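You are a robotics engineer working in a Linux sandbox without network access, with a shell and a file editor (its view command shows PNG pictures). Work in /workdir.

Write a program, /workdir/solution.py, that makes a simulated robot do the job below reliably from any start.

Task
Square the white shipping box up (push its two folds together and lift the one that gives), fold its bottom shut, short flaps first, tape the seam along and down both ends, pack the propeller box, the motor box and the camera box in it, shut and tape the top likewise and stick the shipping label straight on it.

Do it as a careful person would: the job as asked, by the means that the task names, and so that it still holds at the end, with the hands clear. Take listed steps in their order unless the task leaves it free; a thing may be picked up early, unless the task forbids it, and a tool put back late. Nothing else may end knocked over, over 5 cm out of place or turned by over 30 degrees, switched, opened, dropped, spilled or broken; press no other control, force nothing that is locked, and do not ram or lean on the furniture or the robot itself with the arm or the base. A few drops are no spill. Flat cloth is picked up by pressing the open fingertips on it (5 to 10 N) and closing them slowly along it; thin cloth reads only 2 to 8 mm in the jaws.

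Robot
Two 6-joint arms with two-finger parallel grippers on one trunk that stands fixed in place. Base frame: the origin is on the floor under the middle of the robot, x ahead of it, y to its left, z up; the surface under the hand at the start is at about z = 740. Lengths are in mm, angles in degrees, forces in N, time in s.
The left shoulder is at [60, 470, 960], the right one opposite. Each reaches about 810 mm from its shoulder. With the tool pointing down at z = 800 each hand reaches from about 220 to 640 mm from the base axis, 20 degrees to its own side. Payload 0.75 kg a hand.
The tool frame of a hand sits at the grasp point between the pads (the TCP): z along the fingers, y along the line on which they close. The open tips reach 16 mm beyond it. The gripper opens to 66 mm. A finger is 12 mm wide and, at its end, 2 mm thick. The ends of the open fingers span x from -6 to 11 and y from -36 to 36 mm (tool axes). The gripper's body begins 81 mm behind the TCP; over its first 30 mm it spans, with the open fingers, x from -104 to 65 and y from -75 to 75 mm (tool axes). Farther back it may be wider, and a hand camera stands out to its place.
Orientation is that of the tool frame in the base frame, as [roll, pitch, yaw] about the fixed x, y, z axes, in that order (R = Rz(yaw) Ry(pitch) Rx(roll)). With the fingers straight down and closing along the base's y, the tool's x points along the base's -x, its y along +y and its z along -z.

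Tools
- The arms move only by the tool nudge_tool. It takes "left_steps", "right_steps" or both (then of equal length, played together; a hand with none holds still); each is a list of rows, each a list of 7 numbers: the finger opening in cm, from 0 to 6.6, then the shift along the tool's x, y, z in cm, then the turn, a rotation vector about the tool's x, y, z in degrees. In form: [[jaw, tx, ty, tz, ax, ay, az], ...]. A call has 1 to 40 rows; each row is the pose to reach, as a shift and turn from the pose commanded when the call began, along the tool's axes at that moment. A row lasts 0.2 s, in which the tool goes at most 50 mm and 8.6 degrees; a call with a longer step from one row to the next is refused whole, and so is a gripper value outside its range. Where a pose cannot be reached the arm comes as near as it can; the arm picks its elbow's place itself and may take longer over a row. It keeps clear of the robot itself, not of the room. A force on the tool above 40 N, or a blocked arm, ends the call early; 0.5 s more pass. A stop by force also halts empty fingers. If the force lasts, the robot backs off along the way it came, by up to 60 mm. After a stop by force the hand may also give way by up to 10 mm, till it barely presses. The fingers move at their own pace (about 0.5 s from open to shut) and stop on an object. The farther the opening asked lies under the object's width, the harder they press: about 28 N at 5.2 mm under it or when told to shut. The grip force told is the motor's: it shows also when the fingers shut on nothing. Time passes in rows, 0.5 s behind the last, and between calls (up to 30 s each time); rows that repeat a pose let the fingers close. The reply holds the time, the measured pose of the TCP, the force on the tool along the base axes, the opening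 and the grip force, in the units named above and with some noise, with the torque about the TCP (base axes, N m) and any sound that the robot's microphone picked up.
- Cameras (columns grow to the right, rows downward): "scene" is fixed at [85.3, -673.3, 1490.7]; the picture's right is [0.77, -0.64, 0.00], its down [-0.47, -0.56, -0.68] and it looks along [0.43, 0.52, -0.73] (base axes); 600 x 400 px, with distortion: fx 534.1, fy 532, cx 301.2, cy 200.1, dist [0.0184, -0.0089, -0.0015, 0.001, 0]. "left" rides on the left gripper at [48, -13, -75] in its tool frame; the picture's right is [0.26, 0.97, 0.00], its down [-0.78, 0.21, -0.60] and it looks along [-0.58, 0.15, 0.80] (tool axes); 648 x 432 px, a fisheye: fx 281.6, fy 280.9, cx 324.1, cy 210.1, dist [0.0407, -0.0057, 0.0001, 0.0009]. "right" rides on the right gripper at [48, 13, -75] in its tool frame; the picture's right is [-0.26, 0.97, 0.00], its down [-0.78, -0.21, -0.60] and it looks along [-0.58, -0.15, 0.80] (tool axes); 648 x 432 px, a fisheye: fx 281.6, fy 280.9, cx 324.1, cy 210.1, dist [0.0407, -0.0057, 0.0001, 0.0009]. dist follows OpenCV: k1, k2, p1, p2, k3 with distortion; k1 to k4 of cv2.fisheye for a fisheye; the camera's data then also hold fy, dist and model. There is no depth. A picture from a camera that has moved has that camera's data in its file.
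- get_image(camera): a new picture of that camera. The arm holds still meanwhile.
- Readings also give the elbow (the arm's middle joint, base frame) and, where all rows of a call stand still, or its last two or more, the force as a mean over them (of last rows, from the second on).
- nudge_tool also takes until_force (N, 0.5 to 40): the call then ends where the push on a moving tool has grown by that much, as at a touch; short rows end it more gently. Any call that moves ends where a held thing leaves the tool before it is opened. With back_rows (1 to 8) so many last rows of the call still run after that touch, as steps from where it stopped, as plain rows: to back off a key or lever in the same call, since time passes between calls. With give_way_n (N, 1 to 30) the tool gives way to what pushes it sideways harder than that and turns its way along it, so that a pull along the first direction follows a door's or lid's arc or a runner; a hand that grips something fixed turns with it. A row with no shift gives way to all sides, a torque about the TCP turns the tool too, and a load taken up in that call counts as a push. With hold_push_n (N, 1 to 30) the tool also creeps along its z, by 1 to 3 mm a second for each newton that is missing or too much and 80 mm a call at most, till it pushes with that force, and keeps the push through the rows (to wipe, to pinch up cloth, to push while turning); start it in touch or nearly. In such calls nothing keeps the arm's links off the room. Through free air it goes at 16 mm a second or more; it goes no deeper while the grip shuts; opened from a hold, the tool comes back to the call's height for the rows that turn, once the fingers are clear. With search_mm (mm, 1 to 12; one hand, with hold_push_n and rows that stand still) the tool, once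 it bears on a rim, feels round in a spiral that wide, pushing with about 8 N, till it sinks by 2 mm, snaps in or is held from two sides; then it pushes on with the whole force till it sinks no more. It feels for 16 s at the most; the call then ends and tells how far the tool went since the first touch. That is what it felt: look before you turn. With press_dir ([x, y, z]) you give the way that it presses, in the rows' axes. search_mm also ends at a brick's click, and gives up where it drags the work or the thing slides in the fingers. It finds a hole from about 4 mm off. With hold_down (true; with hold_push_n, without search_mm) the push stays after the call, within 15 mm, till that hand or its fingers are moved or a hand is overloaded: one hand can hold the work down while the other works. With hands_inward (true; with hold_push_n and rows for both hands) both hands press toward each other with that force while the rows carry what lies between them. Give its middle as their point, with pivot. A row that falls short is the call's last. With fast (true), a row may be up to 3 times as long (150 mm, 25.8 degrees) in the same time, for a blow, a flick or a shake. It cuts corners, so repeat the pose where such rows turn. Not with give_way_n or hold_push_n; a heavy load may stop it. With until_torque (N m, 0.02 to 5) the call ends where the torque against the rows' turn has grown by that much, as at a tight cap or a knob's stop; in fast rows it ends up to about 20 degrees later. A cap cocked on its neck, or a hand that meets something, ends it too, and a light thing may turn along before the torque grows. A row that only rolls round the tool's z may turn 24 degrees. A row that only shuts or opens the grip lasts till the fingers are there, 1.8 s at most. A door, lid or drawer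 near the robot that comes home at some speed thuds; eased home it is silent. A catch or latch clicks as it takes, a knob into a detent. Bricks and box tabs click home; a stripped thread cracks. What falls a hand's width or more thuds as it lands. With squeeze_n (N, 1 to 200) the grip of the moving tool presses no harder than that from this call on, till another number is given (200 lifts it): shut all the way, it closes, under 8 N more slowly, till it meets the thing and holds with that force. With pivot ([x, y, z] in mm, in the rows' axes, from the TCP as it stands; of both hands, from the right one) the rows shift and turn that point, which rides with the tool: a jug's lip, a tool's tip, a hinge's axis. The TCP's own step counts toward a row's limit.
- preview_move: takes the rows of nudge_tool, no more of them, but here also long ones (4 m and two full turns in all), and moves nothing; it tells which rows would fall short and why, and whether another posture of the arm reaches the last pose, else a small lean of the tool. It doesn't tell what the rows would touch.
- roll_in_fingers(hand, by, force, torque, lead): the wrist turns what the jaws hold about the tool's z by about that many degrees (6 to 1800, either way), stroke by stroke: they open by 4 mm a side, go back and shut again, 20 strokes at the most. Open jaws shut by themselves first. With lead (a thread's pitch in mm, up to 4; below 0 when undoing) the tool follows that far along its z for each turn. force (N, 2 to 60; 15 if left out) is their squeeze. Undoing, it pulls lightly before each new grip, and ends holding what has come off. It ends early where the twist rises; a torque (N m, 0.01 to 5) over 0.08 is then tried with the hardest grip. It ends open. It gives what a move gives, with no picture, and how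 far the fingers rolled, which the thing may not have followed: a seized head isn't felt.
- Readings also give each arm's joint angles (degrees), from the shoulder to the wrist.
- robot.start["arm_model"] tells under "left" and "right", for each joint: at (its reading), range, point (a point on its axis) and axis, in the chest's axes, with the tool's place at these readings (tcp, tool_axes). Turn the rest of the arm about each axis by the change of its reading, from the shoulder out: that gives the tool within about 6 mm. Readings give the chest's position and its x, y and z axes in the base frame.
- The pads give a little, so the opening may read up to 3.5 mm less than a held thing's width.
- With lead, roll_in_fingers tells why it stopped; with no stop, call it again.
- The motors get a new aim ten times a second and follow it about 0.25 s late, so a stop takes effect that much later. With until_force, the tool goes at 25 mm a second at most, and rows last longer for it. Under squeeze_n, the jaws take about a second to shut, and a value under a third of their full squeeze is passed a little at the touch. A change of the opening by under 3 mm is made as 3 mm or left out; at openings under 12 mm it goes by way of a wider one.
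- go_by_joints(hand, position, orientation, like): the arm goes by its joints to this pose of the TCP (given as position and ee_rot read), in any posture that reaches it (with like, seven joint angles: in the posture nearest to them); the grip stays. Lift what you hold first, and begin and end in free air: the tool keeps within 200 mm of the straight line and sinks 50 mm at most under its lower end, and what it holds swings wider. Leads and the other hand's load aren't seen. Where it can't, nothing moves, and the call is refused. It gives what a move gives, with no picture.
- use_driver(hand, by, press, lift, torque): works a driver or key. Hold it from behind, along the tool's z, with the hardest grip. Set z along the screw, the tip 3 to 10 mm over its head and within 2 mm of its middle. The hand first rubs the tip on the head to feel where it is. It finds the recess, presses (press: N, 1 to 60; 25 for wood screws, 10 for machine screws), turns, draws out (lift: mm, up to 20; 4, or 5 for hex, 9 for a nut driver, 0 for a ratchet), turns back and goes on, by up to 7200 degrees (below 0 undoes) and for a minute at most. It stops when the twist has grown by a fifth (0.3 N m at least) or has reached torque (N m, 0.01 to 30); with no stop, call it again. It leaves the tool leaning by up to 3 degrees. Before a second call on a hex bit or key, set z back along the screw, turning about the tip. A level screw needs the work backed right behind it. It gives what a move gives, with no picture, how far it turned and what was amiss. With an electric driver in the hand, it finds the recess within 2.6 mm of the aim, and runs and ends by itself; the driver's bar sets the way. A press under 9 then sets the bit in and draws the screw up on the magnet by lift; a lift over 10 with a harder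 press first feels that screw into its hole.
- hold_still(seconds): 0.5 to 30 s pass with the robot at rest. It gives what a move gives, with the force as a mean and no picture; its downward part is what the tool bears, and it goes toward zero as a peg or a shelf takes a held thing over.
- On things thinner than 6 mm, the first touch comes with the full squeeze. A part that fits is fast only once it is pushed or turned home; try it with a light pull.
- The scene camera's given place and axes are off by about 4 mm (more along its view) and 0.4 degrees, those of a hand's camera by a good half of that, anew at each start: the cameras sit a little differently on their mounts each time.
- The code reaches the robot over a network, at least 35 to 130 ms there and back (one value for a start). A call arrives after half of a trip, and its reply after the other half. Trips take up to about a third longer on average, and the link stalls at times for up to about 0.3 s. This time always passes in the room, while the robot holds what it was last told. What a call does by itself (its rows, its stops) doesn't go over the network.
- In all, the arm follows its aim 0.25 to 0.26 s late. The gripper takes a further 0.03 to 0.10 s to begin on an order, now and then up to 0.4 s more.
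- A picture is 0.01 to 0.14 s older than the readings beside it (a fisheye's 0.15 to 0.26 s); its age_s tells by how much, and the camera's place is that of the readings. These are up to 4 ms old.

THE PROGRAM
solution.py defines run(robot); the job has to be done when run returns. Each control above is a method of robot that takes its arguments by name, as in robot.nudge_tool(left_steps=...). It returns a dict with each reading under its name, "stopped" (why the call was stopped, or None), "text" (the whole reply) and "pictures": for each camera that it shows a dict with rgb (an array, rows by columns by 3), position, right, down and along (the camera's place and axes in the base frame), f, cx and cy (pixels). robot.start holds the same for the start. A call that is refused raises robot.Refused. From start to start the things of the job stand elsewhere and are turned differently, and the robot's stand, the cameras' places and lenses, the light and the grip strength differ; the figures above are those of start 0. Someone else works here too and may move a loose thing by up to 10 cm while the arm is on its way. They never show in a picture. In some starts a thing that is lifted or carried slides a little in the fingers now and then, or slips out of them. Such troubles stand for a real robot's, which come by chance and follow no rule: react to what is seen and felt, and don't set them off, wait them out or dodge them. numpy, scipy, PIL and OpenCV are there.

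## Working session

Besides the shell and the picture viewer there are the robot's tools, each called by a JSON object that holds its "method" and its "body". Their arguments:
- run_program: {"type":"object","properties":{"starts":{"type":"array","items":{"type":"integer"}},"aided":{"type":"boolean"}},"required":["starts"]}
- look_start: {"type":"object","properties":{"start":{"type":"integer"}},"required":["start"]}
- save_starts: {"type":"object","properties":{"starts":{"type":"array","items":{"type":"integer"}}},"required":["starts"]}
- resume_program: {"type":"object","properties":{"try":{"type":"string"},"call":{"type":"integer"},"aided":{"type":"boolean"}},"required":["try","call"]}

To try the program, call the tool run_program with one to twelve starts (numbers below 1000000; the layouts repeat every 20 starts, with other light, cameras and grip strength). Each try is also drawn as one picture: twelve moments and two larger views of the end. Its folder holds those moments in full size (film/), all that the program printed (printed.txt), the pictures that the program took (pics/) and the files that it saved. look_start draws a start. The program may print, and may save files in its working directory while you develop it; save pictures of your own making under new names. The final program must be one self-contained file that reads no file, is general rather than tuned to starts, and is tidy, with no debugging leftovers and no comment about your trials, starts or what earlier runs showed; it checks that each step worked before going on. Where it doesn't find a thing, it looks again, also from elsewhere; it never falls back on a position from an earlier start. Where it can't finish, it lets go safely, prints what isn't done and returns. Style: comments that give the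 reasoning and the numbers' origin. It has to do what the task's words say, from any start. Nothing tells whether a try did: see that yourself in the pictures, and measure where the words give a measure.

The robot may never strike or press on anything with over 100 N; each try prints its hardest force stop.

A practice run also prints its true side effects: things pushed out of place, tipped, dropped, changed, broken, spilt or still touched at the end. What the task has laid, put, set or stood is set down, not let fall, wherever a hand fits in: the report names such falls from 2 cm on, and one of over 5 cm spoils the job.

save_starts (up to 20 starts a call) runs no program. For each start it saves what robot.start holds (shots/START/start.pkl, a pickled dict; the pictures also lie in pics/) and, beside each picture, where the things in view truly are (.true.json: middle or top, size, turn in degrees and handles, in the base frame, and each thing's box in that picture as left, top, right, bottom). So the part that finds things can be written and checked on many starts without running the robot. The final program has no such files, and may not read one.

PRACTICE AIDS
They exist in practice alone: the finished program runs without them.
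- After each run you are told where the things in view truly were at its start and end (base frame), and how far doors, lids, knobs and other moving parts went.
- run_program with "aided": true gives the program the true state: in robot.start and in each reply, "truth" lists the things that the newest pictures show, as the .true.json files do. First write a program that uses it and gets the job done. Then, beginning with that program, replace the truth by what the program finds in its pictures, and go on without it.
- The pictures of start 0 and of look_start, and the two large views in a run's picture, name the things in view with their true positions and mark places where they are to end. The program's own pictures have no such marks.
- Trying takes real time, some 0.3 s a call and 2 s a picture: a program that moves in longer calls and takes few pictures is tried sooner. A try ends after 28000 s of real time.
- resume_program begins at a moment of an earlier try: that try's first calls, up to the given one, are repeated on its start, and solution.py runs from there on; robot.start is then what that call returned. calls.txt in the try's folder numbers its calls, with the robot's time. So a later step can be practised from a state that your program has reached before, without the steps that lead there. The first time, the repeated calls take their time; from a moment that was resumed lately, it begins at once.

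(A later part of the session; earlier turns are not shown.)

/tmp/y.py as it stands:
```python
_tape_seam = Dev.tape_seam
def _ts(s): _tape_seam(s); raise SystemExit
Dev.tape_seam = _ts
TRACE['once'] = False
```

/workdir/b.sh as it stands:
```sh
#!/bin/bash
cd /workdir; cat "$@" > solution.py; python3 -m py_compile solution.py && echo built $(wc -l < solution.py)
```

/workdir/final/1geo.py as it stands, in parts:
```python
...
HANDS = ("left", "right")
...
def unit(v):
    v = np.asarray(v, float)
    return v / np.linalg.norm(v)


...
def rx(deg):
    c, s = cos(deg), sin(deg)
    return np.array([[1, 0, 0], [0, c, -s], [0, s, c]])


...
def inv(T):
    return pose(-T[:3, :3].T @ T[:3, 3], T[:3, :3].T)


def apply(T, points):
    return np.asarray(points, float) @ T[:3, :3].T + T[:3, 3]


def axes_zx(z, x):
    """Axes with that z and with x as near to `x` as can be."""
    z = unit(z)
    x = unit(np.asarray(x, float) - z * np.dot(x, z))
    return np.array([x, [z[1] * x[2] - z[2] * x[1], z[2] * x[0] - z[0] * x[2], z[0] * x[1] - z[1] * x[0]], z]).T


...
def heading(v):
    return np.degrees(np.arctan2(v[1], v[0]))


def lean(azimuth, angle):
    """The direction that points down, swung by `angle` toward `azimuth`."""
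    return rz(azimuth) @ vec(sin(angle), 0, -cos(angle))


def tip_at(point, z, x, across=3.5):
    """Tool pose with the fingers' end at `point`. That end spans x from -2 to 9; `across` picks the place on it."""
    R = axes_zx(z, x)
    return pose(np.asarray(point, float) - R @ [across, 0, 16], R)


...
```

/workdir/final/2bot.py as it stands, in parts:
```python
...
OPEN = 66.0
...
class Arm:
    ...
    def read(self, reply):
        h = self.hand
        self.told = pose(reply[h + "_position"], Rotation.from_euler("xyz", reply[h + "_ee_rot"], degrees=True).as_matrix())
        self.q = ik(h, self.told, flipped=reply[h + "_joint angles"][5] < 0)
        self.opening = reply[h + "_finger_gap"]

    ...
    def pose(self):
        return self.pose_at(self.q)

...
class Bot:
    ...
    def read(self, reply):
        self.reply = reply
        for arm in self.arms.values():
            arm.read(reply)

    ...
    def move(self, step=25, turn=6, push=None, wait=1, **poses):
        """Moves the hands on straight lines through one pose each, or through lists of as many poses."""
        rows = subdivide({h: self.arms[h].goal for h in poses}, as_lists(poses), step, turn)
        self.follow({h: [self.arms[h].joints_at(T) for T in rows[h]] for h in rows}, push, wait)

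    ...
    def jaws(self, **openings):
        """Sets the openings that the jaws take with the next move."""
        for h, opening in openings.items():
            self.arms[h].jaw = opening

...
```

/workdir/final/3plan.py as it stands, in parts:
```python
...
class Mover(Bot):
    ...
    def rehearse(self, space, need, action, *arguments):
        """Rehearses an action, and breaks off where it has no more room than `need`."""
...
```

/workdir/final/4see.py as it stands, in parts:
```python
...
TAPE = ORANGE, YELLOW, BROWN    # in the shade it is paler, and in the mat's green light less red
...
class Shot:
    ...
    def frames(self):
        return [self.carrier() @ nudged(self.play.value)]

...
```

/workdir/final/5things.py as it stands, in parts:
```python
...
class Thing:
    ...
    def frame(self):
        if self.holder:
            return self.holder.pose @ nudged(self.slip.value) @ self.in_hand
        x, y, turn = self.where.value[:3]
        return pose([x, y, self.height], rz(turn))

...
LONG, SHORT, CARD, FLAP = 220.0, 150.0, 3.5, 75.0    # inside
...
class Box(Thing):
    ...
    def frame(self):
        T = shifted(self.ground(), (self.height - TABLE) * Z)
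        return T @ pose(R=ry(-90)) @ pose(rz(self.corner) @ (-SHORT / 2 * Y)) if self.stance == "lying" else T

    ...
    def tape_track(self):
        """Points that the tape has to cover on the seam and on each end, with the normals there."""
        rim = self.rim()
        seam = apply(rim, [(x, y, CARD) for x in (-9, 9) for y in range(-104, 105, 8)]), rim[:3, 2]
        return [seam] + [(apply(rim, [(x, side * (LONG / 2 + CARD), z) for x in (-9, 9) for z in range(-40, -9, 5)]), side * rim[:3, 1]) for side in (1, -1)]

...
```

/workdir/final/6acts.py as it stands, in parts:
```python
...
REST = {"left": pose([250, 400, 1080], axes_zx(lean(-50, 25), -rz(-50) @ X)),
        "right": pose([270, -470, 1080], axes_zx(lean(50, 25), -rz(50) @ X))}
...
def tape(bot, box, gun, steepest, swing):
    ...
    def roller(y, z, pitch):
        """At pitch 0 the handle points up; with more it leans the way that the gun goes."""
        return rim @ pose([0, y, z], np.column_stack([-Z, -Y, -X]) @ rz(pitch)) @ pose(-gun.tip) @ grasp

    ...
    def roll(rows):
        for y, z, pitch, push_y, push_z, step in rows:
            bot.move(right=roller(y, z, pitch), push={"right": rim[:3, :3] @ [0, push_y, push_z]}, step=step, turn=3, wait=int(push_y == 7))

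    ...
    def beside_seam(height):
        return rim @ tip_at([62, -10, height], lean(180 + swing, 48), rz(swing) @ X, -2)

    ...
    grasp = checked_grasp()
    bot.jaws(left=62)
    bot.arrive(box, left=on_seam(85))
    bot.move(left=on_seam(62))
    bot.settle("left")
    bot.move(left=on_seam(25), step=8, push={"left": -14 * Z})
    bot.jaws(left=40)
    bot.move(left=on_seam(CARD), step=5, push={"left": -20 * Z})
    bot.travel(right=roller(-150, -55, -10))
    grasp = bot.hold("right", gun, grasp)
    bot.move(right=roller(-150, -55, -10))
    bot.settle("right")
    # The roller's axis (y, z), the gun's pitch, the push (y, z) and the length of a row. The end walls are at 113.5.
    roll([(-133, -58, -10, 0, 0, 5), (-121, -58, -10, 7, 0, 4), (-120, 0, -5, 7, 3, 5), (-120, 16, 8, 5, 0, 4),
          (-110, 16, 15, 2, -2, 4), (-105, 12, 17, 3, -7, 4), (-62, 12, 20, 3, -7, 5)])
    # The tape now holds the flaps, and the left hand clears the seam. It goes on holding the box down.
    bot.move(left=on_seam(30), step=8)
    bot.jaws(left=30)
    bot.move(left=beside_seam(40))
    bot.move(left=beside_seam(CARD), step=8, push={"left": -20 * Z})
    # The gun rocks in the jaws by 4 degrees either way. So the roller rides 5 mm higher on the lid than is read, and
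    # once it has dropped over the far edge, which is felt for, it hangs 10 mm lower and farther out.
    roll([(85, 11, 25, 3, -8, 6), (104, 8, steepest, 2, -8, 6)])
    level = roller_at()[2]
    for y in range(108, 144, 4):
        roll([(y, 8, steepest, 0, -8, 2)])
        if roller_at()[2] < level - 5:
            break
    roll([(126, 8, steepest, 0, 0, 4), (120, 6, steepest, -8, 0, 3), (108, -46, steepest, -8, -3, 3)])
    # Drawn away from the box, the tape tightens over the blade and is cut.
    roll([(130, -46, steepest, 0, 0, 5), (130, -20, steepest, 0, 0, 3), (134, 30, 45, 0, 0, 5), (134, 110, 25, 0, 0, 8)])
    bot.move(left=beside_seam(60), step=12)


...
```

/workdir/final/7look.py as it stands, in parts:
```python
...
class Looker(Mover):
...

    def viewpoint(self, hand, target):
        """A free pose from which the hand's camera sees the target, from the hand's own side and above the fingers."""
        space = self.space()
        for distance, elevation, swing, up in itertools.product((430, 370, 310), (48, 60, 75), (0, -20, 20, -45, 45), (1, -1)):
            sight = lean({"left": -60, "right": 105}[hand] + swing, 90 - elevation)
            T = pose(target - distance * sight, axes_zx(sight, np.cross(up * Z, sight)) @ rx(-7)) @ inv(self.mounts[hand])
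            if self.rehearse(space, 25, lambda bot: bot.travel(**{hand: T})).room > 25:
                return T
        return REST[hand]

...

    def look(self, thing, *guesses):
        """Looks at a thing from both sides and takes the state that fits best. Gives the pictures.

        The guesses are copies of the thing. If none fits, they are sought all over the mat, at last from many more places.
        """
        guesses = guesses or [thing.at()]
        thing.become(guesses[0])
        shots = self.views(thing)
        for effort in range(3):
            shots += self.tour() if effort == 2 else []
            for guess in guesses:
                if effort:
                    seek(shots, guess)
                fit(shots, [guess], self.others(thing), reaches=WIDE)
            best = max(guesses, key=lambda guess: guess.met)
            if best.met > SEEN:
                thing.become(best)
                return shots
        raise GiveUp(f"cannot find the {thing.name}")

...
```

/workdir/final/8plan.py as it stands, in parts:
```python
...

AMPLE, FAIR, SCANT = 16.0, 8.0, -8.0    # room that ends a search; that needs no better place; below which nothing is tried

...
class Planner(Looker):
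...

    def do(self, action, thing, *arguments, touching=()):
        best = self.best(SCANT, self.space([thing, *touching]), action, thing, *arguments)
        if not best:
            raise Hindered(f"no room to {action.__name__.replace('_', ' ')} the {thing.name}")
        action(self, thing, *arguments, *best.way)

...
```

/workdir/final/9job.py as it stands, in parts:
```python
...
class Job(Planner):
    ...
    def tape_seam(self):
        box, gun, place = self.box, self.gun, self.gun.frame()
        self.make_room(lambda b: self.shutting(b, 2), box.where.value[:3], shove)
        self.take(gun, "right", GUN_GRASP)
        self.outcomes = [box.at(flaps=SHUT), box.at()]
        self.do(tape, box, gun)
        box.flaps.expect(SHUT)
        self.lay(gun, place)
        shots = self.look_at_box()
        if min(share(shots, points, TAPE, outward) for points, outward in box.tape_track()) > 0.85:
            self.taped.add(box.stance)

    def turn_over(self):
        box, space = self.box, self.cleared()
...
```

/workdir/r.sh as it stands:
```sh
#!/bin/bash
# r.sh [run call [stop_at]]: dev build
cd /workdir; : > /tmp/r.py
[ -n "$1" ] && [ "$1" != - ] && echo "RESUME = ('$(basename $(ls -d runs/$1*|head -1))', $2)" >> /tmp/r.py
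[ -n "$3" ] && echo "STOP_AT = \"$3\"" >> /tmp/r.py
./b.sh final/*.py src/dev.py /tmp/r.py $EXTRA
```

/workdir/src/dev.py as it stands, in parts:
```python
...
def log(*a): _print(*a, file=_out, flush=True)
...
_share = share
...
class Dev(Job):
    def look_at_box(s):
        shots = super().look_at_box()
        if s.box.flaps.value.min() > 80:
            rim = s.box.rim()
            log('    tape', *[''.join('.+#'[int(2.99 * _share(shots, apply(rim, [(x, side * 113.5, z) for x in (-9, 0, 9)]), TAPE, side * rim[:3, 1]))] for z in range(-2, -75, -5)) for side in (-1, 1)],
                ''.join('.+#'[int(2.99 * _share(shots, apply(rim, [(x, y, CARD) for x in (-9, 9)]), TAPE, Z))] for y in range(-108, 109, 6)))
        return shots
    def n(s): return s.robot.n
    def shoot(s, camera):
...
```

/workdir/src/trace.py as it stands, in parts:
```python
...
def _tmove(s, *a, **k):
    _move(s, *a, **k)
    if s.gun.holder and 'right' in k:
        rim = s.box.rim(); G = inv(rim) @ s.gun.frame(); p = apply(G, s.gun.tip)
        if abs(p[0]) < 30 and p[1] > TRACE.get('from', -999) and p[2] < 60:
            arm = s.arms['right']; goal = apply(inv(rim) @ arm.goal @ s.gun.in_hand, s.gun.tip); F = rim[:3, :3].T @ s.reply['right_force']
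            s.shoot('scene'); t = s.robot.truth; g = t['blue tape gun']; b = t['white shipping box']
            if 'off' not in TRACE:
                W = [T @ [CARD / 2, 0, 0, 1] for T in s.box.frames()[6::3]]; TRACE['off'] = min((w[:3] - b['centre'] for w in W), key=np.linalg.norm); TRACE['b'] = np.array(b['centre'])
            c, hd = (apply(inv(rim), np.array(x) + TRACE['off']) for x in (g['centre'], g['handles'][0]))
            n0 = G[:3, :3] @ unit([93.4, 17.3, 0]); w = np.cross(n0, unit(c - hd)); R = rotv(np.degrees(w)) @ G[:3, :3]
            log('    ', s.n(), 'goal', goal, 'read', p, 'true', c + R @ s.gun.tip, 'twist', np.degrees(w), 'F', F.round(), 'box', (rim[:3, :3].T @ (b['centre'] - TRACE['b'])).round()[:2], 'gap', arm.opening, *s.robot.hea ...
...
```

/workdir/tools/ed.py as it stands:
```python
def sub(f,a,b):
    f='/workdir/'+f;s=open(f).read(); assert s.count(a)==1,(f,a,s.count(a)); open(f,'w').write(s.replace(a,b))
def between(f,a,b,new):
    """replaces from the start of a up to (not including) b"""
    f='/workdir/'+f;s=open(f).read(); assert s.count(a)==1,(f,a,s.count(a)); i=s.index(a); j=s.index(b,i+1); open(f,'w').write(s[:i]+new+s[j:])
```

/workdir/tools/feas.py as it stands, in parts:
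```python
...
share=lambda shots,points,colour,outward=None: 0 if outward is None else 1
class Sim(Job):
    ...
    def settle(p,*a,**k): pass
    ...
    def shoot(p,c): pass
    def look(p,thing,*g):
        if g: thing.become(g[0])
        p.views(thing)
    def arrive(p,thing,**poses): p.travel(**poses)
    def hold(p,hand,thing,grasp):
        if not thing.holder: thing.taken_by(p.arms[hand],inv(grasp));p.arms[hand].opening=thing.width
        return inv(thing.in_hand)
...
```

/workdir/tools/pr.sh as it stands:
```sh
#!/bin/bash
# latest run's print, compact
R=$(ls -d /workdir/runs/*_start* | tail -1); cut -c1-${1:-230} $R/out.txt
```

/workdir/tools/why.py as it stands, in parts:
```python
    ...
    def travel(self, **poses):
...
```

```bash
cd /workdir; cat > /tmp/e.py <<'E'
exec(open('/workdir/tools/ed.py').read())
f='final/6acts.py'
between(f,"    bot.travel(right=roller(-150, -55, -10))","    # The tape now holds",'''    bot.travel(right=roller(-150, -42, -10))
    grasp = bot.hold("right", gun, grasp)
    bot.move(right=roller(-150, -42, -10))
    bot.settle("right")
    # The roller's axis (y, z), the gun's pitch, the push (y, z) and the length of a row. The end walls are at 113.5.
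    roll([(-133, -42, -10, 0, 0, 5), (-121, -42, -10, 7, 0, 4), (-120, 0, -5, 7, 3, 5), (-120, 16, 8, 5, 0, 4),
          (-110, 16, 15, 2, -2, 4), (-105, 12, 17, 3, -7, 4), (-62, 12, 20, 3, -7, 5)])
''')
sub(f,"    roll([(126, 8, steepest, 0, 0, 4), (120, 6, steepest, -8, 0, 3), (108, -46, steepest, -8, -3, 3)])",
"    roll([(130, -1, steepest, 0, 0, 3), (121, -2, steepest, -7, 0, 3), (115, -52, steepest, -8, -3, 3)])")
sub(f,"roll([(130, -46, steepest, 0, 0, 5),","roll([(132, -52, steepest, 0, 0, 5),")
f='final/7look.py'
between(f,"    def viewpoint(self, hand, target):","    def look(self, thing",'''    def viewpoint(self, hand, target, azimuth):
        """A free pose from which the hand's camera looks past the fingers at the target, about toward `azimuth`."""
        space = self.space()
        for elevation, distance, swing, up in itertools.product((48, 60, 75), (430, 370, 310), (0, -20, 20, -45, 45), (1, -1)):
            sight = lean(azimuth + swing, 90 - elevation)
            T = pose(target - distance * sight, axes_zx(sight, np.cross(up * Z, sight)) @ rx(-7)) @ inv(self.mounts[hand])
            if self.rehearse(space, 25, lambda bot: bot.travel(**{hand: T})).room > 25:
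                return T
        return REST[hand]

    def views(self, targets, azimuths=(-60, 105)):
        """Pictures from all cameras; each hand looks at its target."""
        self.jaws(**{h: OPEN for h, arm in self.arms.items() if not arm.held})
        self.travel(**{h: self.viewpoint(h, *aim) for h, *aim in zip(HANDS, targets, azimuths)})
        return [self.shoot(camera) for camera in self.seats]

''')
sub(f,"        shots = self.views(thing)\n","        shots = self.views([thing.frame()[:3, 3]] * 2)\n")
f='final/9job.py'
sub(f,'''        shots = self.look_at_box()
        if min(share(shots, points, TAPE, outward) for points, outward in box.tape_track()) > 0.85:
''','''        shots = self.look_at_box()
        track = box.tape_track()
        shots += self.views(*zip(*[(points.mean(axis=0), heading(-outward)) for points, outward in track[1:]]))
        if min(share(shots, points, TAPE, outward) for points, outward in track) > 0.85:
''')
sub('tools/feas.py',"p.views(thing)","p.views([thing.frame()[:3,3]]*2)")
f='src/dev.py'
between(f,"    def look_at_box(s):","    def n(s)",'''    def views(s, targets, *a):
        shots = super().views(targets, *a)
        if a:
            rim = s.box.rim()
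            log('    tape', *[''.join('.+#'[int(2.99 * _share(shots, apply(rim, [(x, side * 113.5, z) for x in (-9, 0, 9)]), TAPE, side * rim[:3, 1]))] for z in range(-2, -75, -5)) for side in (-1, 1)],
                ''.join('.+#'[int(2.99 * _share(shots, apply(rim, [(x, y, CARD) for x in (-9, 9)]), TAPE, Z))] for y in range(-108, 109, 6)),
                'facing', *['%.2f' % (unit(x.frames()[0][:3, 3] - t) @ rim[:3, 1]) for x, t in zip(shots[1:], targets)])
        return shots
''')
f='final/8plan.py'
sub(f,'''    def do(self, action, thing, *arguments, touching=()):
        best = self.best(SCANT, self.space([thing, *touching]), action, thing, *arguments)
''','''    def do(self, action, thing, *arguments, touching=()):
        best = self.best(SCANT, self.space([thing, *touching]), action, thing, *arguments)
''')
E
python3 /tmp/e.py; sed -i "s/if abs(p\[0\]) < 30 and p\[1\] > TRACE.get('from', -999) and p\[2\] < 60:/if abs(p[0]) < 30 and not -100 < p[1] < TRACE.get('from', 95) and p[2] < 25:/" src/trace.py; EXTRA="src/trace.py /tmp/y.py" ./r.sh 069_start23 253
```

```text
built 2312
```

{"method": "resume_program", "body": {"try": "069_start23", "call": 253, "aided": true}}

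```text
start 23: the program ran to its end; ended at 628 s after 97 calls; force stops 0; side effects: none; picture: runs/079_start23/film.png
truly, at the start (base frame, mm): white shipping box middle [305.0, -140.0, 742.0], turned -87.0 degrees; propeller box middle [365.0, 80.0, 755.0], turned -74.0 degrees; white shipping box inside top [261.0, -143.0, 818.0], turned -87.0 degrees; motor box middle [236.0, 113.0, 760.0], turned 98.0 degrees; camera box middle [264.0, 274.0, 757.0], turned 118.0 degrees; shipping label middle [487.0, 36.0, 815.0], turned -115.0 degrees; white shipping box front top flap middle [394.0, -135.0, 742.0], turned to 0.0 degrees (shut 90.0, open 0.0); white shipping box left top flap middle [388.0, -100.0, 748.0], turned to 0.0 degrees (shut 90.0, open 0.0); white shipping box back top flap middle [403.0, -285.0, 751.0], turned to 0.0 degrees (shut 90.0, open 0.0); white shipping box left wall middle [303.0, -105.0, 748.0], turned to 2.0 degrees (shut 90.0, open 0.0); white shipping box back wall middle [314.0, -290.0, 751.0], turned to 178.0 degrees (shut 90.0, open 0.0); white shipping box right top flap middle [401.0, -320.0, 744.0], turned to -0.0 degrees (shut 90.0, open 0.0); white shipping box right wall middle [316.0, -325.0, 744.0], turned to 2.0 degrees (shut 90.0, open 0.0); white shipping box front bottom flap middle [216.0, -146.0, 742.0], turned to 0.0 degrees (shut 90.0, open 0.0); white shipping box left bottom flap middle [218.0, -111.0, 748.0], turned to 0.0 degrees (shut 90.0, open 0.0); white shipping box back bottom flap middle [225.0, -295.0, 751.0], turned to 0.0 degrees (shut 90.0, open 0.0)
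truly, at the end (base frame, mm): white shipping box middle [300.0, -135.0, 866.0], turned -42.0 degrees; propeller box middle [413.0, 338.0, 755.0], turned 0.0 degrees; white shipping box inside top [351.0, -77.0, 911.0], turned -42.0 degrees; motor box middle [337.0, 259.0, 760.0], turned 180.0 degrees; camera box middle [258.0, 319.0, 757.0], turned 180.0 degrees; shipping label middle [487.0, 36.0, 815.0], turned -115.0 degrees; white shipping box right bottom flap middle [408.0, -127.0, 913.0], turned to 90.0 degrees (shut 90.0, open 0.0); white shipping box left bottom flap middle [297.0, -30.0, 913.0], turned to 90.0 degrees (shut 90.0, open 0.0); white shipping box right wall middle [436.0, -153.0, 866.0], turned to 88.6 degrees (shut 90.0, open 0.0); white shipping box left wall middle [269.0, -4.0, 866.0], turned to 88.6 degrees (shut 90.0, open 0.0); white shipping box front bottom flap middle [325.0, -106.0, 917.0], turned to 90.2 degrees (shut 90.0, open 0.0); white shipping box back bottom flap middle [379.0, -51.0, 917.0], turned to 90.3 degrees (shut 90.0, open 0.0); white shipping box right top flap middle [436.0, -153.0, 782.0], turned to -0.0 degrees (shut 90.0, open 0.0); white shipping box left top flap middle [269.0, -4.0, 782.0], turned to 0.0 degrees (shut 90.0, open 0.0); white shipping box back wall middle [405.0, -22.0, 866.0], turned to 91.4 degrees (shut 90.0, open 0.0)
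truly, parts that move: white shipping box front top flap turns from 90 (shut) to 0 (open) degrees: 0 at the start, 0 to 3.9 on the way, 1.7 at the end; white shipping box left top flap turns from 90 (shut) to 0 (open) degrees: 0 at the start, 0 to 0 on the way, 0 at the end; white shipping box back top flap turns from 90 (shut) to 0 (open) degrees: 0 at the start, 0 to 0 on the way, -0 at the end; white shipping box left wall turns from 90 (shut) to 0 (open) degrees: 2 at the start, 2 to 89 on the way, 88.6 at the end; white shipping box back wall turns from 90 (shut) to 0 (open) degrees: 178 at the start, 91 to 178 on the way, 91.4 at the end; white shipping box right top flap turns from 90 (shut) to 0 (open) degrees: -0 at the start, -0 to -0 on the way, -0 at the end; white shipping box right wall turns from 90 (shut) to 0 (open) degrees: 2 at the start, 2 to 89 on the way, 88.6 at the end; white shipping box front bottom flap turns from 90 (shut) to 0 (open) degrees: 0 at the start, 0 to 90.3 on the way, 90.2 at the end
```

```bash
cd /workdir; tools/pr.sh 220 | sed -E 's/ +/ /g; s/\[ /[/g; s/ \]/]/g'; EXTRA="src/trace.py /tmp/y.py" ./r.sh 069_start30 266
```

```text
STEP 253 tape the bottom t=0 cpu=0
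 253 pick tape g room 20 ()
 268 tape shippi room 33 (55, 25)
 282 goal [0. -150. -42.] read [-1.4 -149.4 -45.9] true [5.6 -147.4 -47.3] twist [0.4 -1.1 0.] F [-12. 6. -7.] box [0. 0.] gap 21.6
 285 goal [-0. -133. -42.] read [0.3 -133. -39.6] true [8.3 -132.2 -40.9] twist [0.1 -1.4 0.] F [11. -8. -4.] box [0. 0.] gap 21.6
 287 goal [-0. -121. -42.] read [1.3 -121.8 -39.1] true [9. -125.7 -43.6] twist [-1.6 -1.2 0.] F [11. -12. -3.] box [0. 0.] gap 21.6 286:rip
 289 goal [-0. -120. -0.] read [0.7 -119.7 4.6] true [7.6 -125.1 0.2] twist [-2.2 -1. 0.1] F [2. -4. -13.] box [0. 0.] gap 21.6 288:rip
 291 goal [-0. -120. 16.] read [0.8 -109.4 18.3] true [7.4 -114.6 16.] twist [-1.8 -0.8 0.2] F [10. -4. -2.] box [0. 0.] gap 21.6
 293 goal [-0. -110. 16.] read [0.8 -107.8 18.7] true [9.3 -110.3 17.1] twist [-1.1 -1.2 0.6] F [11. -2. -1.] box [0. 0.] gap 21.6
 295 goal [0. -105. 12.] read [0.5 -112.4 14.8] true [5.5 -116.5 12.5] twist [-1.3 -0.2 0.1] F [2. -5. 5.] box [0. 0.] gap 21.6 294:rip
 302 goal [0. 104. 8.] read [-1.8 108.8 5.6] true [0.2 96.8 14.4] twist [-5.2 0.7 -1.4] F [-10. -13. -2.] box [3. -0.] gap 22.4 296:rip 300:rip, rip, rip, rip 301:rip
 304 goal [0. 108. 8.] read [-1.3 109.1 6.3] true [1.1 96.3 15.3] twist [-5.3 0.6 -1.2] F [-9. -13. -4.] box [3. -0.] gap 22.4
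 306 goal [0. 112. 8.] read [-0.4 112.6 6.5] true [2. 99.8 15.3] twist [-5.3 0.6 -1.3] F [-9. -12. -2.] box [3. -0.] gap 22.4
 308 goal [0. 116. 8.] read [-0.1 116. 6.4] true [1.6 103.4 15.3] twist [-5.3 0.7 -1.3] F [-9. -13. -2.] box [3. -0.] gap 22.4 307:rip
 310 goal [-0. 120. 8.] read [0. 119.9 6.6] true [3.6 107.7 14.6] twist [-5. 0.5 -1.] F [-10. -14. -4.] box [3. -0.] gap 22.4
 312 goal [-0. 124. 8.] read [-0.6 124.6 6.5] true [2.9 112.7 14.6] twist [-5. 0.4 -0.9] F [-9. -13. -3.] box [3. -0.] gap 22.4
 314 goal [-0. 128. 8.] read [-2.8 133.7 -1.8] true [-0.2 135.1 -6.5] twist [1. 0.6 -1.3] F [-11. -14. -6.] box [3. -0.] gap 21.6
 316 goal [0. 130. -1.] read [0.4 132.6 -2.] true [2.7 132.5 -6.] twist [0.6 0.6 -1.2] F [0. -2. -2.] box [3. -0.] gap 21.6
 318 goal [0. 121. -2.] read [2.9 124. -0.6] true [6.2 129.3 -9.1] twist [2.6 0.5 -1.] F [10. 21. -4.] box [3. -0.] gap 22.0 317:rip
 320 goal [-0. 115. -52.] read [0.5 119.7 -56.6] true [4.9 129.8 -69.5] twist [4.9 0.3 -0.8] F [0. 9. 1.] box [2. -1.] gap 22.4 319:rip, rip
 322 goal [0. 132. -52.] read [1. 134. -50.8] true [4.6 141.8 -62.8] twist [4.3 0.4 -0.9] F [-10. -15. -4.] box [2. -1.] gap 22.4
 324 goal [0. 130. -20.] read [1.4 131.9 -18.3] true [6.3 141.3 -30.7] twist [4.8 0.2 -0.5] F [-0. 0. -11.] box [2. -1.] gap 22.4
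 heard 326:snap
 327 put tape g room 22 ()
 328 hold tape gun [240. 18.9 1171.1] -53.0 met 0.73 | off [-3. -1.1 1.1] yaw -43.0 tilt 90 moved [-1.5 -0.9 -4.9] [0.9 -4.7 -1.7]
 345 look on flaps [350.1 -76.6 48.7 88.5] fl [90. 90. 90. 90.] met 0.69 | off [-2. 2. -0.5] yaw -42.0 tilt 90 BB=90 BW=91 FB=90 LB=90 LW=89 RB=90 RW=89
 tape ############... ##########+.... ##################################### facing 0.67 -0.47
END 350 t=628 cpu=2
built 2312
```

{"method": "resume_program", "body": {"try": "069_start30", "call": 266, "aided": true}}

```text
start 30: the program ran to its end; ended at 607 s after 99 calls; force stops 0; side effects: none; picture: runs/080_start30/film.png
truly, at the start (base frame, mm): white shipping box middle [383.0, -180.0, 742.0], turned -90.0 degrees; propeller box middle [393.0, 55.0, 755.0], turned -88.0 degrees; white shipping box inside top [338.0, -180.0, 818.0], turned -90.0 degrees; motor box middle [300.0, 5.0, 760.0], turned -86.0 degrees; camera box middle [284.0, 125.0, 757.0], turned -41.0 degrees; shipping label middle [515.0, 85.0, 815.0], turned -90.0 degrees; white shipping box back wall middle [383.0, -330.0, 751.0], turned to 178.0 degrees (shut 90.0, open 0.0); white shipping box back top flap middle [472.0, -330.0, 751.0], turned to 0.0 degrees (shut 90.0, open 0.0); white shipping box right wall middle [383.0, -365.0, 744.0], turned to 2.0 degrees (shut 90.0, open 0.0); white shipping box right top flap middle [468.0, -365.0, 744.0], turned to -0.0 degrees (shut 90.0, open 0.0); white shipping box back bottom flap middle [294.0, -330.0, 751.0], turned to 0.0 degrees (shut 90.0, open 0.0); white shipping box right bottom flap middle [298.0, -365.0, 744.0], turned to -0.0 degrees (shut 90.0, open 0.0); white shipping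 box front top flap middle [472.0, -180.0, 742.0], turned to 0.0 degrees (shut 90.0, open 0.0); white shipping box left wall middle [383.0, -145.0, 748.0], turned to 2.0 degrees (shut 90.0, open 0.0); white shipping box left top flap middle [468.0, -145.0, 748.0], turned to 0.0 degrees (shut 90.0, open 0.0); white shipping box front bottom flap middle [294.0, -180.0, 742.0], turned to 0.0 degrees (shut 90.0, open 0.0)
truly, at the end (base frame, mm): white shipping box middle [300.0, -103.0, 866.0], turned -44.0 degrees; propeller box middle [310.0, 281.0, 755.0], turned 0.0 degrees; white shipping box inside top [353.0, -47.0, 911.0], turned -44.0 degrees; motor box middle [450.0, 282.0, 760.0], turned 1.0 degrees; camera box middle [272.0, 203.0, 757.0], turned 0.0 degrees; shipping label middle [515.0, 85.0, 815.0], turned -90.0 degrees; white shipping box right bottom flap middle [410.0, -99.0, 913.0], turned to 90.0 degrees (shut 90.0, open 0.0); white shipping box left bottom flap middle [301.0, 0.0, 913.0], turned to 90.0 degrees (shut 90.0, open 0.0); white shipping box left wall middle [274.0, 28.0, 866.0], turned to 87.4 degrees (shut 90.0, open 0.0); white shipping box right wall middle [436.0, -127.0, 866.0], turned to 87.4 degrees (shut 90.0, open 0.0); white shipping box front bottom flap middle [326.0, -75.0, 917.0], turned to 90.3 degrees (shut 90.0, open 0.0); white shipping box back bottom flap middle [384.0, -24.0, 917.0], turned to 90.3 degrees (shut 90.0, open 0.0); white shipping box left top flap middle [274.0, 28.0, 782.0], turned to 0.0 degrees (shut 90.0, open 0.0); white shipping box right top flap middle [436.0, -127.0, 782.0], turned to -0.0 degrees (shut 90.0, open 0.0); white shipping box back wall middle [411.0, 4.0, 866.0], turned to 92.6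 degrees (shut 90.0, open 0.0)
truly, parts that move: white shipping box back wall turns from 90 (shut) to 0 (open) degrees: 178 at the start, 92.6 to 178 on the way, 92.6 at the end; white shipping box back top flap turns from 90 (shut) to 0 (open) degrees: 0 at the start, -1.5 to 0.1 on the way, -0.8 at the end; white shipping box right wall turns from 90 (shut) to 0 (open) degrees: 2 at the start, 2 to 87.4 on the way, 87.4 at the end; white shipping box right top flap turns from 90 (shut) to 0 (open) degrees: -0 at the start, -0 to -0 on the way, -0 at the end; white shipping box back bottom flap turns from 90 (shut) to 0 (open) degrees: 0 at the start, 0 to 90.3 on the way, 90.3 at the end; white shipping box right bottom flap turns from 90 (shut) to 0 (open) degrees: -0 at the start, -0 to 90 on the way, 90 at the end; white shipping box front top flap turns from 90 (shut) to 0 (open) degrees: 0 at the start, 0 to 2 on the way, 2 at the end; white shipping box left wall turns from 90 (shut) to 0 (open) degrees: 2 at the start, 2 to 87.4 on the way, 87.4 at the end
```

```bash
cd /workdir; tools/pr.sh 220 | sed -E 's/ +/ /g; s/\[ /[/g; s/ \]/]/g'
```

```text
STEP 266 tape the bottom t=0 cpu=0
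 266 pick tape g room 34 ()
 278 tape shippi room 26 (55, 25)
 279 hold tape gun [398.5 -695.5 845.6] 21.9 met 0.64 | off [-5.5 -2.5 1.6] yaw 21.0 tilt 6 moved [2. 0.1 4.2] [-0.3 6.2 0.7]
 291 goal [0. -150. -42.] read [-0.1 -150.2 -44.1] true [5. -147.3 -44.4] twist [-0.1 -0.9 0.] F [14. -8. -3.] box [0. 0.] gap 21.8
 298 goal [-0. -133. -42.] read [1.8 -134.3 -40.] true [6.6 -130.8 -39.8] twist [0.1 -0.9 0.] F [14. -6. -2.] box [0. 0.] gap 21.8
 300 goal [-0. -121. -42.] read [1.9 -121.9 -41.4] true [5.2 -124.7 -44.5] twist [-2.1 -0.4 -0.] F [10. -8. -6.] box [0. 0.] gap 21.8 299:rip
 302 goal [0. -120. 0.] read [0.4 -118.4 3.7] true [6. -125. 0.4] twist [-3.2 -1.4 0.1] F [0. -4. -11.] box [0. 0.] gap 22.1 301:rip
 304 goal [-0. -120. 16.] read [1.2 -111. 17.6] true [6.7 -113.7 16.5] twist [-2.1 -1.3 0.4] F [0. -0. -11.] box [0. 0.] gap 21.8
 306 goal [0. -110. 16.] read [1.3 -104.6 18.5] true [5.4 -105.4 17.2] twist [-1.2 -1. 0.4] F [1. -2. 2.] box [-1. -1.] gap 21.8
 308 goal [0. -105. 12.] read [2.2 -103.3 17.9] true [6.3 -103.1 16.7] twist [-0.8 -1. 0.5] F [1. -2. 7.] box [-1. -1.] gap 21.8 307:rip
 315 goal [-0. 104. 8.] read [-1.6 103.7 9.6] true [1.5 97. 14.5] twist [-3.3 -0.5 1.1] F [-14. -17. -1.] box [-1. 0.] gap 22.1 309:rip 313:rip, rip, rip, rip
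 317 goal [0. 108. 8.] read [-0.7 105.4 9.5] true [0.4 98. 15.4] twist [-3.7 -0.2 0.4] F [-13. -17. -2.] box [-1. 0.] gap 22.1
 319 goal [0. 112. 8.] read [-0.9 109.5 9.6] true [0.6 102.2 15.4] twist [-3.7 -0.3 0.6] F [-14. -18. -3.] box [-1. 0.] gap 22.1 318:rip
 321 goal [-0. 116. 8.] read [-0.2 113.2 9.4] true [1.5 106.9 13.5] twist [-3.1 -0.3 0.6] F [-14. -19. -4.] box [-1. 0.] gap 22.1
 323 goal [-0. 120. 8.] read [-0.9 117. 9.6] true [0.9 109.3 15.4] twist [-3.8 -0.3 0.7] F [-14. -18. -4.] box [-1. 0.] gap 22.1
 325 goal [-0. 124. 8.] read [-1.3 122.1 9.8] true [0.3 114.3 15.4] twist [-3.8 -0.3 0.7] F [-14. -20. -4.] box [-1. 0.] gap 22.1
 327 goal [0. 128. 8.] read [-3.8 132. -1.5] true [-5.3 132.4 -4.5] twist [0.2 0.1 -0.2] F [-15. -21. -9.] box [-1. 0.] gap 21.8
 329 goal [-0. 130. -1.] read [0.3 131. -4.9] true [0. 129.2 -6.4] twist [-0.6 -0. 0.1] F [-6. -8. -3.] box [-1. 0.] gap 21.8
 331 goal [-0. 121. -2.] read [2. 120. -2.9] true [-1.9 130.3 -15.5] twist [4.6 0.4 -1.] F [17. 25. -2.] box [-2. -1.] gap 22.4
 333 goal [-0. 115. -52.] read [-0.2 114.4 -58.5] true [-2.2 129.9 -75.9] twist [7. 0.2 -0.6] F [3. 9. -0.] box [-2. -1.] gap 23.4 332:rip
 335 goal [0. 132. -52.] read [-1.2 133.2 -53.] true [-3.8 148.7 -71.1] twist [7.2 0.3 -0.8] F [-15. -19. -5.] box [-2. -1.] gap 23.4
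 337 goal [0. 130. -20.] read [-1.6 130.1 -20.7] true [-4.2 145.4 -37.5] twist [6.9 0.2 -0.6] F [-1. -2. -11.] box [-2. -1.] gap 23.4
 heard 339:snap
 340 put tape g room 27 ()
 344 hold tape gun [399.9 -695.2 834.2] 24.2 met 0.73 | off [-6.1 -4.2 2.2] yaw 25.0 tilt 10 moved [-0.5 1.6 3.8] [-2.2 10.2 3.1]
 360 look on flaps [357. -51.4 46. 87.1] fl [90. 90. 90. 88.] met 0.68 | off [1.1 -1. -0.5] yaw -44.0 tilt 90 BB=90 BW=93 FB=90 LB=90 LW=87 RB=90 RW=87
 tape ############... ###########.... ##################################### facing 0.67 -0.47
END 365 t=606 cpu=2
```

```bash
cd /workdir; cat > /tmp/e.py <<'E'
exec(open('/workdir/tools/ed.py').read())
f='final/6acts.py'
sub(f,"(115, -52, steepest, -8, -3, 3)])","(115, -48, steepest, -8, -3, 3)])")
sub(f,"roll([(132, -52, steepest, 0, 0, 5),","roll([(132, -48, steepest, 0, 0, 5),")
sub(f,"return rim @ tip_at([62, -10, height]","return rim @ tip_at([62, 10, height]")
sub(f,"    bot.move(left=beside_seam(60), step=12)","    bot.move(left=beside_seam(40), step=12)")
sub('final/8plan.py',"SCANT = 16.0, 8.0, -8.0","SCANT = 16.0, 8.0, -4.0")
E
python3 /tmp/e.py;  ./r.sh 069_start23 507
```

```text
built 2288
```

{"method": "resume_program", "body": {"try": "069_start23", "call": 507, "aided": true}}

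```text
start 23: the program ran to its end; ended at 1423 s after 257 calls; force stops 1, the hardest at 40 N; side effects: none; picture: runs/081_start23/film.png
truly, at the start (base frame, mm): white shipping box middle [305.0, -140.0, 742.0], turned -87.0 degrees; propeller box middle [365.0, 80.0, 755.0], turned -74.0 degrees; white shipping box inside top [261.0, -143.0, 818.0], turned -87.0 degrees; motor box middle [236.0, 113.0, 760.0], turned 98.0 degrees; camera box middle [264.0, 274.0, 757.0], turned 118.0 degrees; shipping label middle [487.0, 36.0, 815.0], turned -115.0 degrees; white shipping box front top flap middle [394.0, -135.0, 742.0], turned to 0.0 degrees (shut 90.0, open 0.0); white shipping box left top flap middle [388.0, -100.0, 748.0], turned to 0.0 degrees (shut 90.0, open 0.0); white shipping box back top flap middle [403.0, -285.0, 751.0], turned to 0.0 degrees (shut 90.0, open 0.0); white shipping box left wall middle [303.0, -105.0, 748.0], turned to 2.0 degrees (shut 90.0, open 0.0); white shipping box back wall middle [314.0, -290.0, 751.0], turned to 178.0 degrees (shut 90.0, open 0.0); white shipping box right top flap middle [401.0, -320.0, 744.0], turned to -0.0 degrees (shut 90.0, open 0.0); white shipping box right wall middle [316.0, -325.0, 744.0], turned to 2.0 degrees (shut 90.0, open 0.0); white shipping box front bottom flap middle [216.0, -146.0, 742.0], turned to 0.0 degrees (shut 90.0, open 0.0); white shipping box left bottom flap middle [218.0, -111.0, 748.0], turned to 0.0 degrees (shut 90.0, open 0.0); white shipping box back bottom flap middle [225.0, -295.0, 751.0], turned to 0.0 degrees (shut 90.0, open 0.0)
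truly, at the end (base frame, mm): white shipping box middle [330.0, -172.0, 792.0], turned 147.0 degrees; shipping label middle [487.0, 36.0, 815.0], turned -115.0 degrees; green clip-in battery middle [330.0, 497.0, 754.0], turned -90.0 degrees; nose camera middle [232.0, 530.0, 750.0], turned -90.0 degrees; purple flight controller middle [230.0, 600.0, 745.0], turned -90.0 degrees; top plate middle [333.0, 590.0, 747.0], turned -90.0 degrees; blue tape gun middle [440.0, -694.0, 786.0], turned 33.0 degrees; white shipping box front top flap middle [351.0, -140.0, 843.0], turned to 90.2 degrees (shut 90.0, open 0.0); red trainer propeller middle [481.0, 550.0, 750.0], turned 0.0 degrees; white shipping box left top flap middle [434.0, -147.0, 839.0], turned to 89.9 degrees (shut 90.0, open 0.0)
truly, parts that move: white shipping box front top flap turns from 90 (shut) to 0 (open) degrees: 0 at the start, -32.6 to 90.3 on the way, 90.2 at the end; white shipping box left top flap turns from 90 (shut) to 0 (open) degrees: 0 at the start, 0 to 90 on the way, 89.9 at the end; white shipping box back top flap turns from 90 (shut) to 0 (open) degrees: 0 at the start, -30.4 to 90.3 on the way, 90.2 at the end; white shipping box left wall turns from 90 (shut) to 0 (open) degrees: 2 at the start, 2 to 89.9 on the way, 89.9 at the end; white shipping box back wall turns from 90 (shut) to 0 (open) degrees: 178 at the start, 90.1 to 178 on the way, 90.1 at the end; white shipping box right top flap turns from 90 (shut) to 0 (open) degrees: -0 at the start, -0 to 90 on the way, 89.9 at the end; white shipping box right wall turns from 90 (shut) to 0 (open) degrees: 2 at the start, 2 to 89.9 on the way, 89.9 at the end; white shipping box front bottom flap turns from 90 (shut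) to 0 (open) degrees: 0 at the start, 0 to 90 on the way, 90 at the end
While trying to tape the top: no room to tape the shipping box.
While trying to tape the top: no room to tape the shipping box.
While trying to tape the top: no room to tape the shipping box.
While trying to tape the top: no room to tape the shipping box.
While trying to tape the top: the tape gun has left the fingers.
Giving up: cannot find the tape gun. Not done: tape the top; stick the label on; put the tape gun back.
```

```bash
cd /workdir; tools/pr.sh 220 | sed -E 's/ +/ /g; s/\[ /[/g; s/ \]/]/g'
```

```text
STEP 507 fold the top's long flaps t=0 cpu=0
 507 fold shippi room 38 ((35, 35),)
 call 518 STOP stopped in row 8 (right hand): the force on the tool passed its limit at 40 N (the readings are from []
 529 look on bottom [369.6 -104.5 57.5 89.8] fl [86. 86. 49. 46.] met 0.77 | off [-1.9 2. 0.2] yaw 147.0 tilt 90 BB=90 BT=47 BW=90 FB=90 FT=47 LB=90 LT=87 LW=90 RT=87 RW=90
STEP 529 tape the top t=991 cpu=1
 529 pick tape g room 21 ()
 540 tape shippi room -5 (55, 0)
PRINT While trying to tape the top: no room to tape the shipping box.
 540 put tape g room 29 ()
 555 look on bottom [369.7 -104.4 57.4 89.8] fl [86. 86. 49. 46.] met 0.77 | off [-1.8 2.1 0.2] yaw 147.0 tilt 90 BT=47 BW=90 FB=90 FT=47 LB=90 LT=87 LW=90 RT=87 RW=90
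STEP 555 tape the top t=1037 cpu=2
 555 pick tape g room 24 ()
 571 tape shippi room -4 (55, 0)
PRINT While trying to tape the top: no room to tape the shipping box.
 571 put tape g room 30 ()
 589 look on bottom [369.7 -104.4 57.5 89.8] fl [86. 86. 49. 46.] met 0.79 | off [-1.8 2. 0.2] yaw 147.0 tilt 90 BT=47 BW=90 FB=90 FT=47 LT=87 LW=90 RT=87 RW=90
STEP 589 tape the top t=1089 cpu=3
 589 pick tape g room 27 ()
 600 tape shippi room -6 (55, 0)
PRINT While trying to tape the top: no room to tape the shipping box.
 600 put tape g room 34 ()
 619 look on bottom [369.5 -104.5 57.4 89.9] fl [87. 86. 49. 46.] met 0.79 | off [-1.9 1.8 0.2] yaw 147.0 tilt 90 BT=47 BW=90 FB=90 FT=47 LT=87 LW=90 RT=87 RW=90
STEP 619 tape the top t=1138 cpu=4
 619 pick tape g room 31 ()
 633 tape shippi room -6 (55, 0)
PRINT While trying to tape the top: no room to tape the shipping box.
 633 put tape g room 36 ()
 649 look on bottom [369.7 -104.5 57.5 89.8] fl [87. 87. 49. 45.] met 0.78 | off [-1.8 1.8 0.2] yaw 147.0 tilt 90 BT=47 BW=90 FB=90 FT=47 LT=87 LW=90 RT=87 RW=90
STEP 649 tape the top t=1186 cpu=5
 649 pick tape g room 33 ()
 660 tape shippi room -4 (55, 0)
 heard 676:rip 677:rip 680:rip 681:rip 685:rip, rip, rip, rip 686:rip 687:rip 694:rip 695:rip, rip, snap, rip 699:snap
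 700 put tape g room 36 ()
 call 703 STOP stopped in row 14 (right hand): the held thing left the tool; the commanded pose is now the measured []
PRINT While trying to tape the top: the tape gun has left the fingers.
 712 look on bottom [370. -105.1 57.5 90.1] fl [90. 90. 91. 90.] met 0.75 | off [-1.1 2.2 0.2] yaw 147.0 tilt 90 BT=90 BW=90 FT=90 LB=90 LT=90 LW=90 RT=90 RW=90
PRINT Giving up: cannot find the tape gun. Not done: tape the top; stick the label on; put the tape gun back.
END 764 t=1423 cpu=8
```

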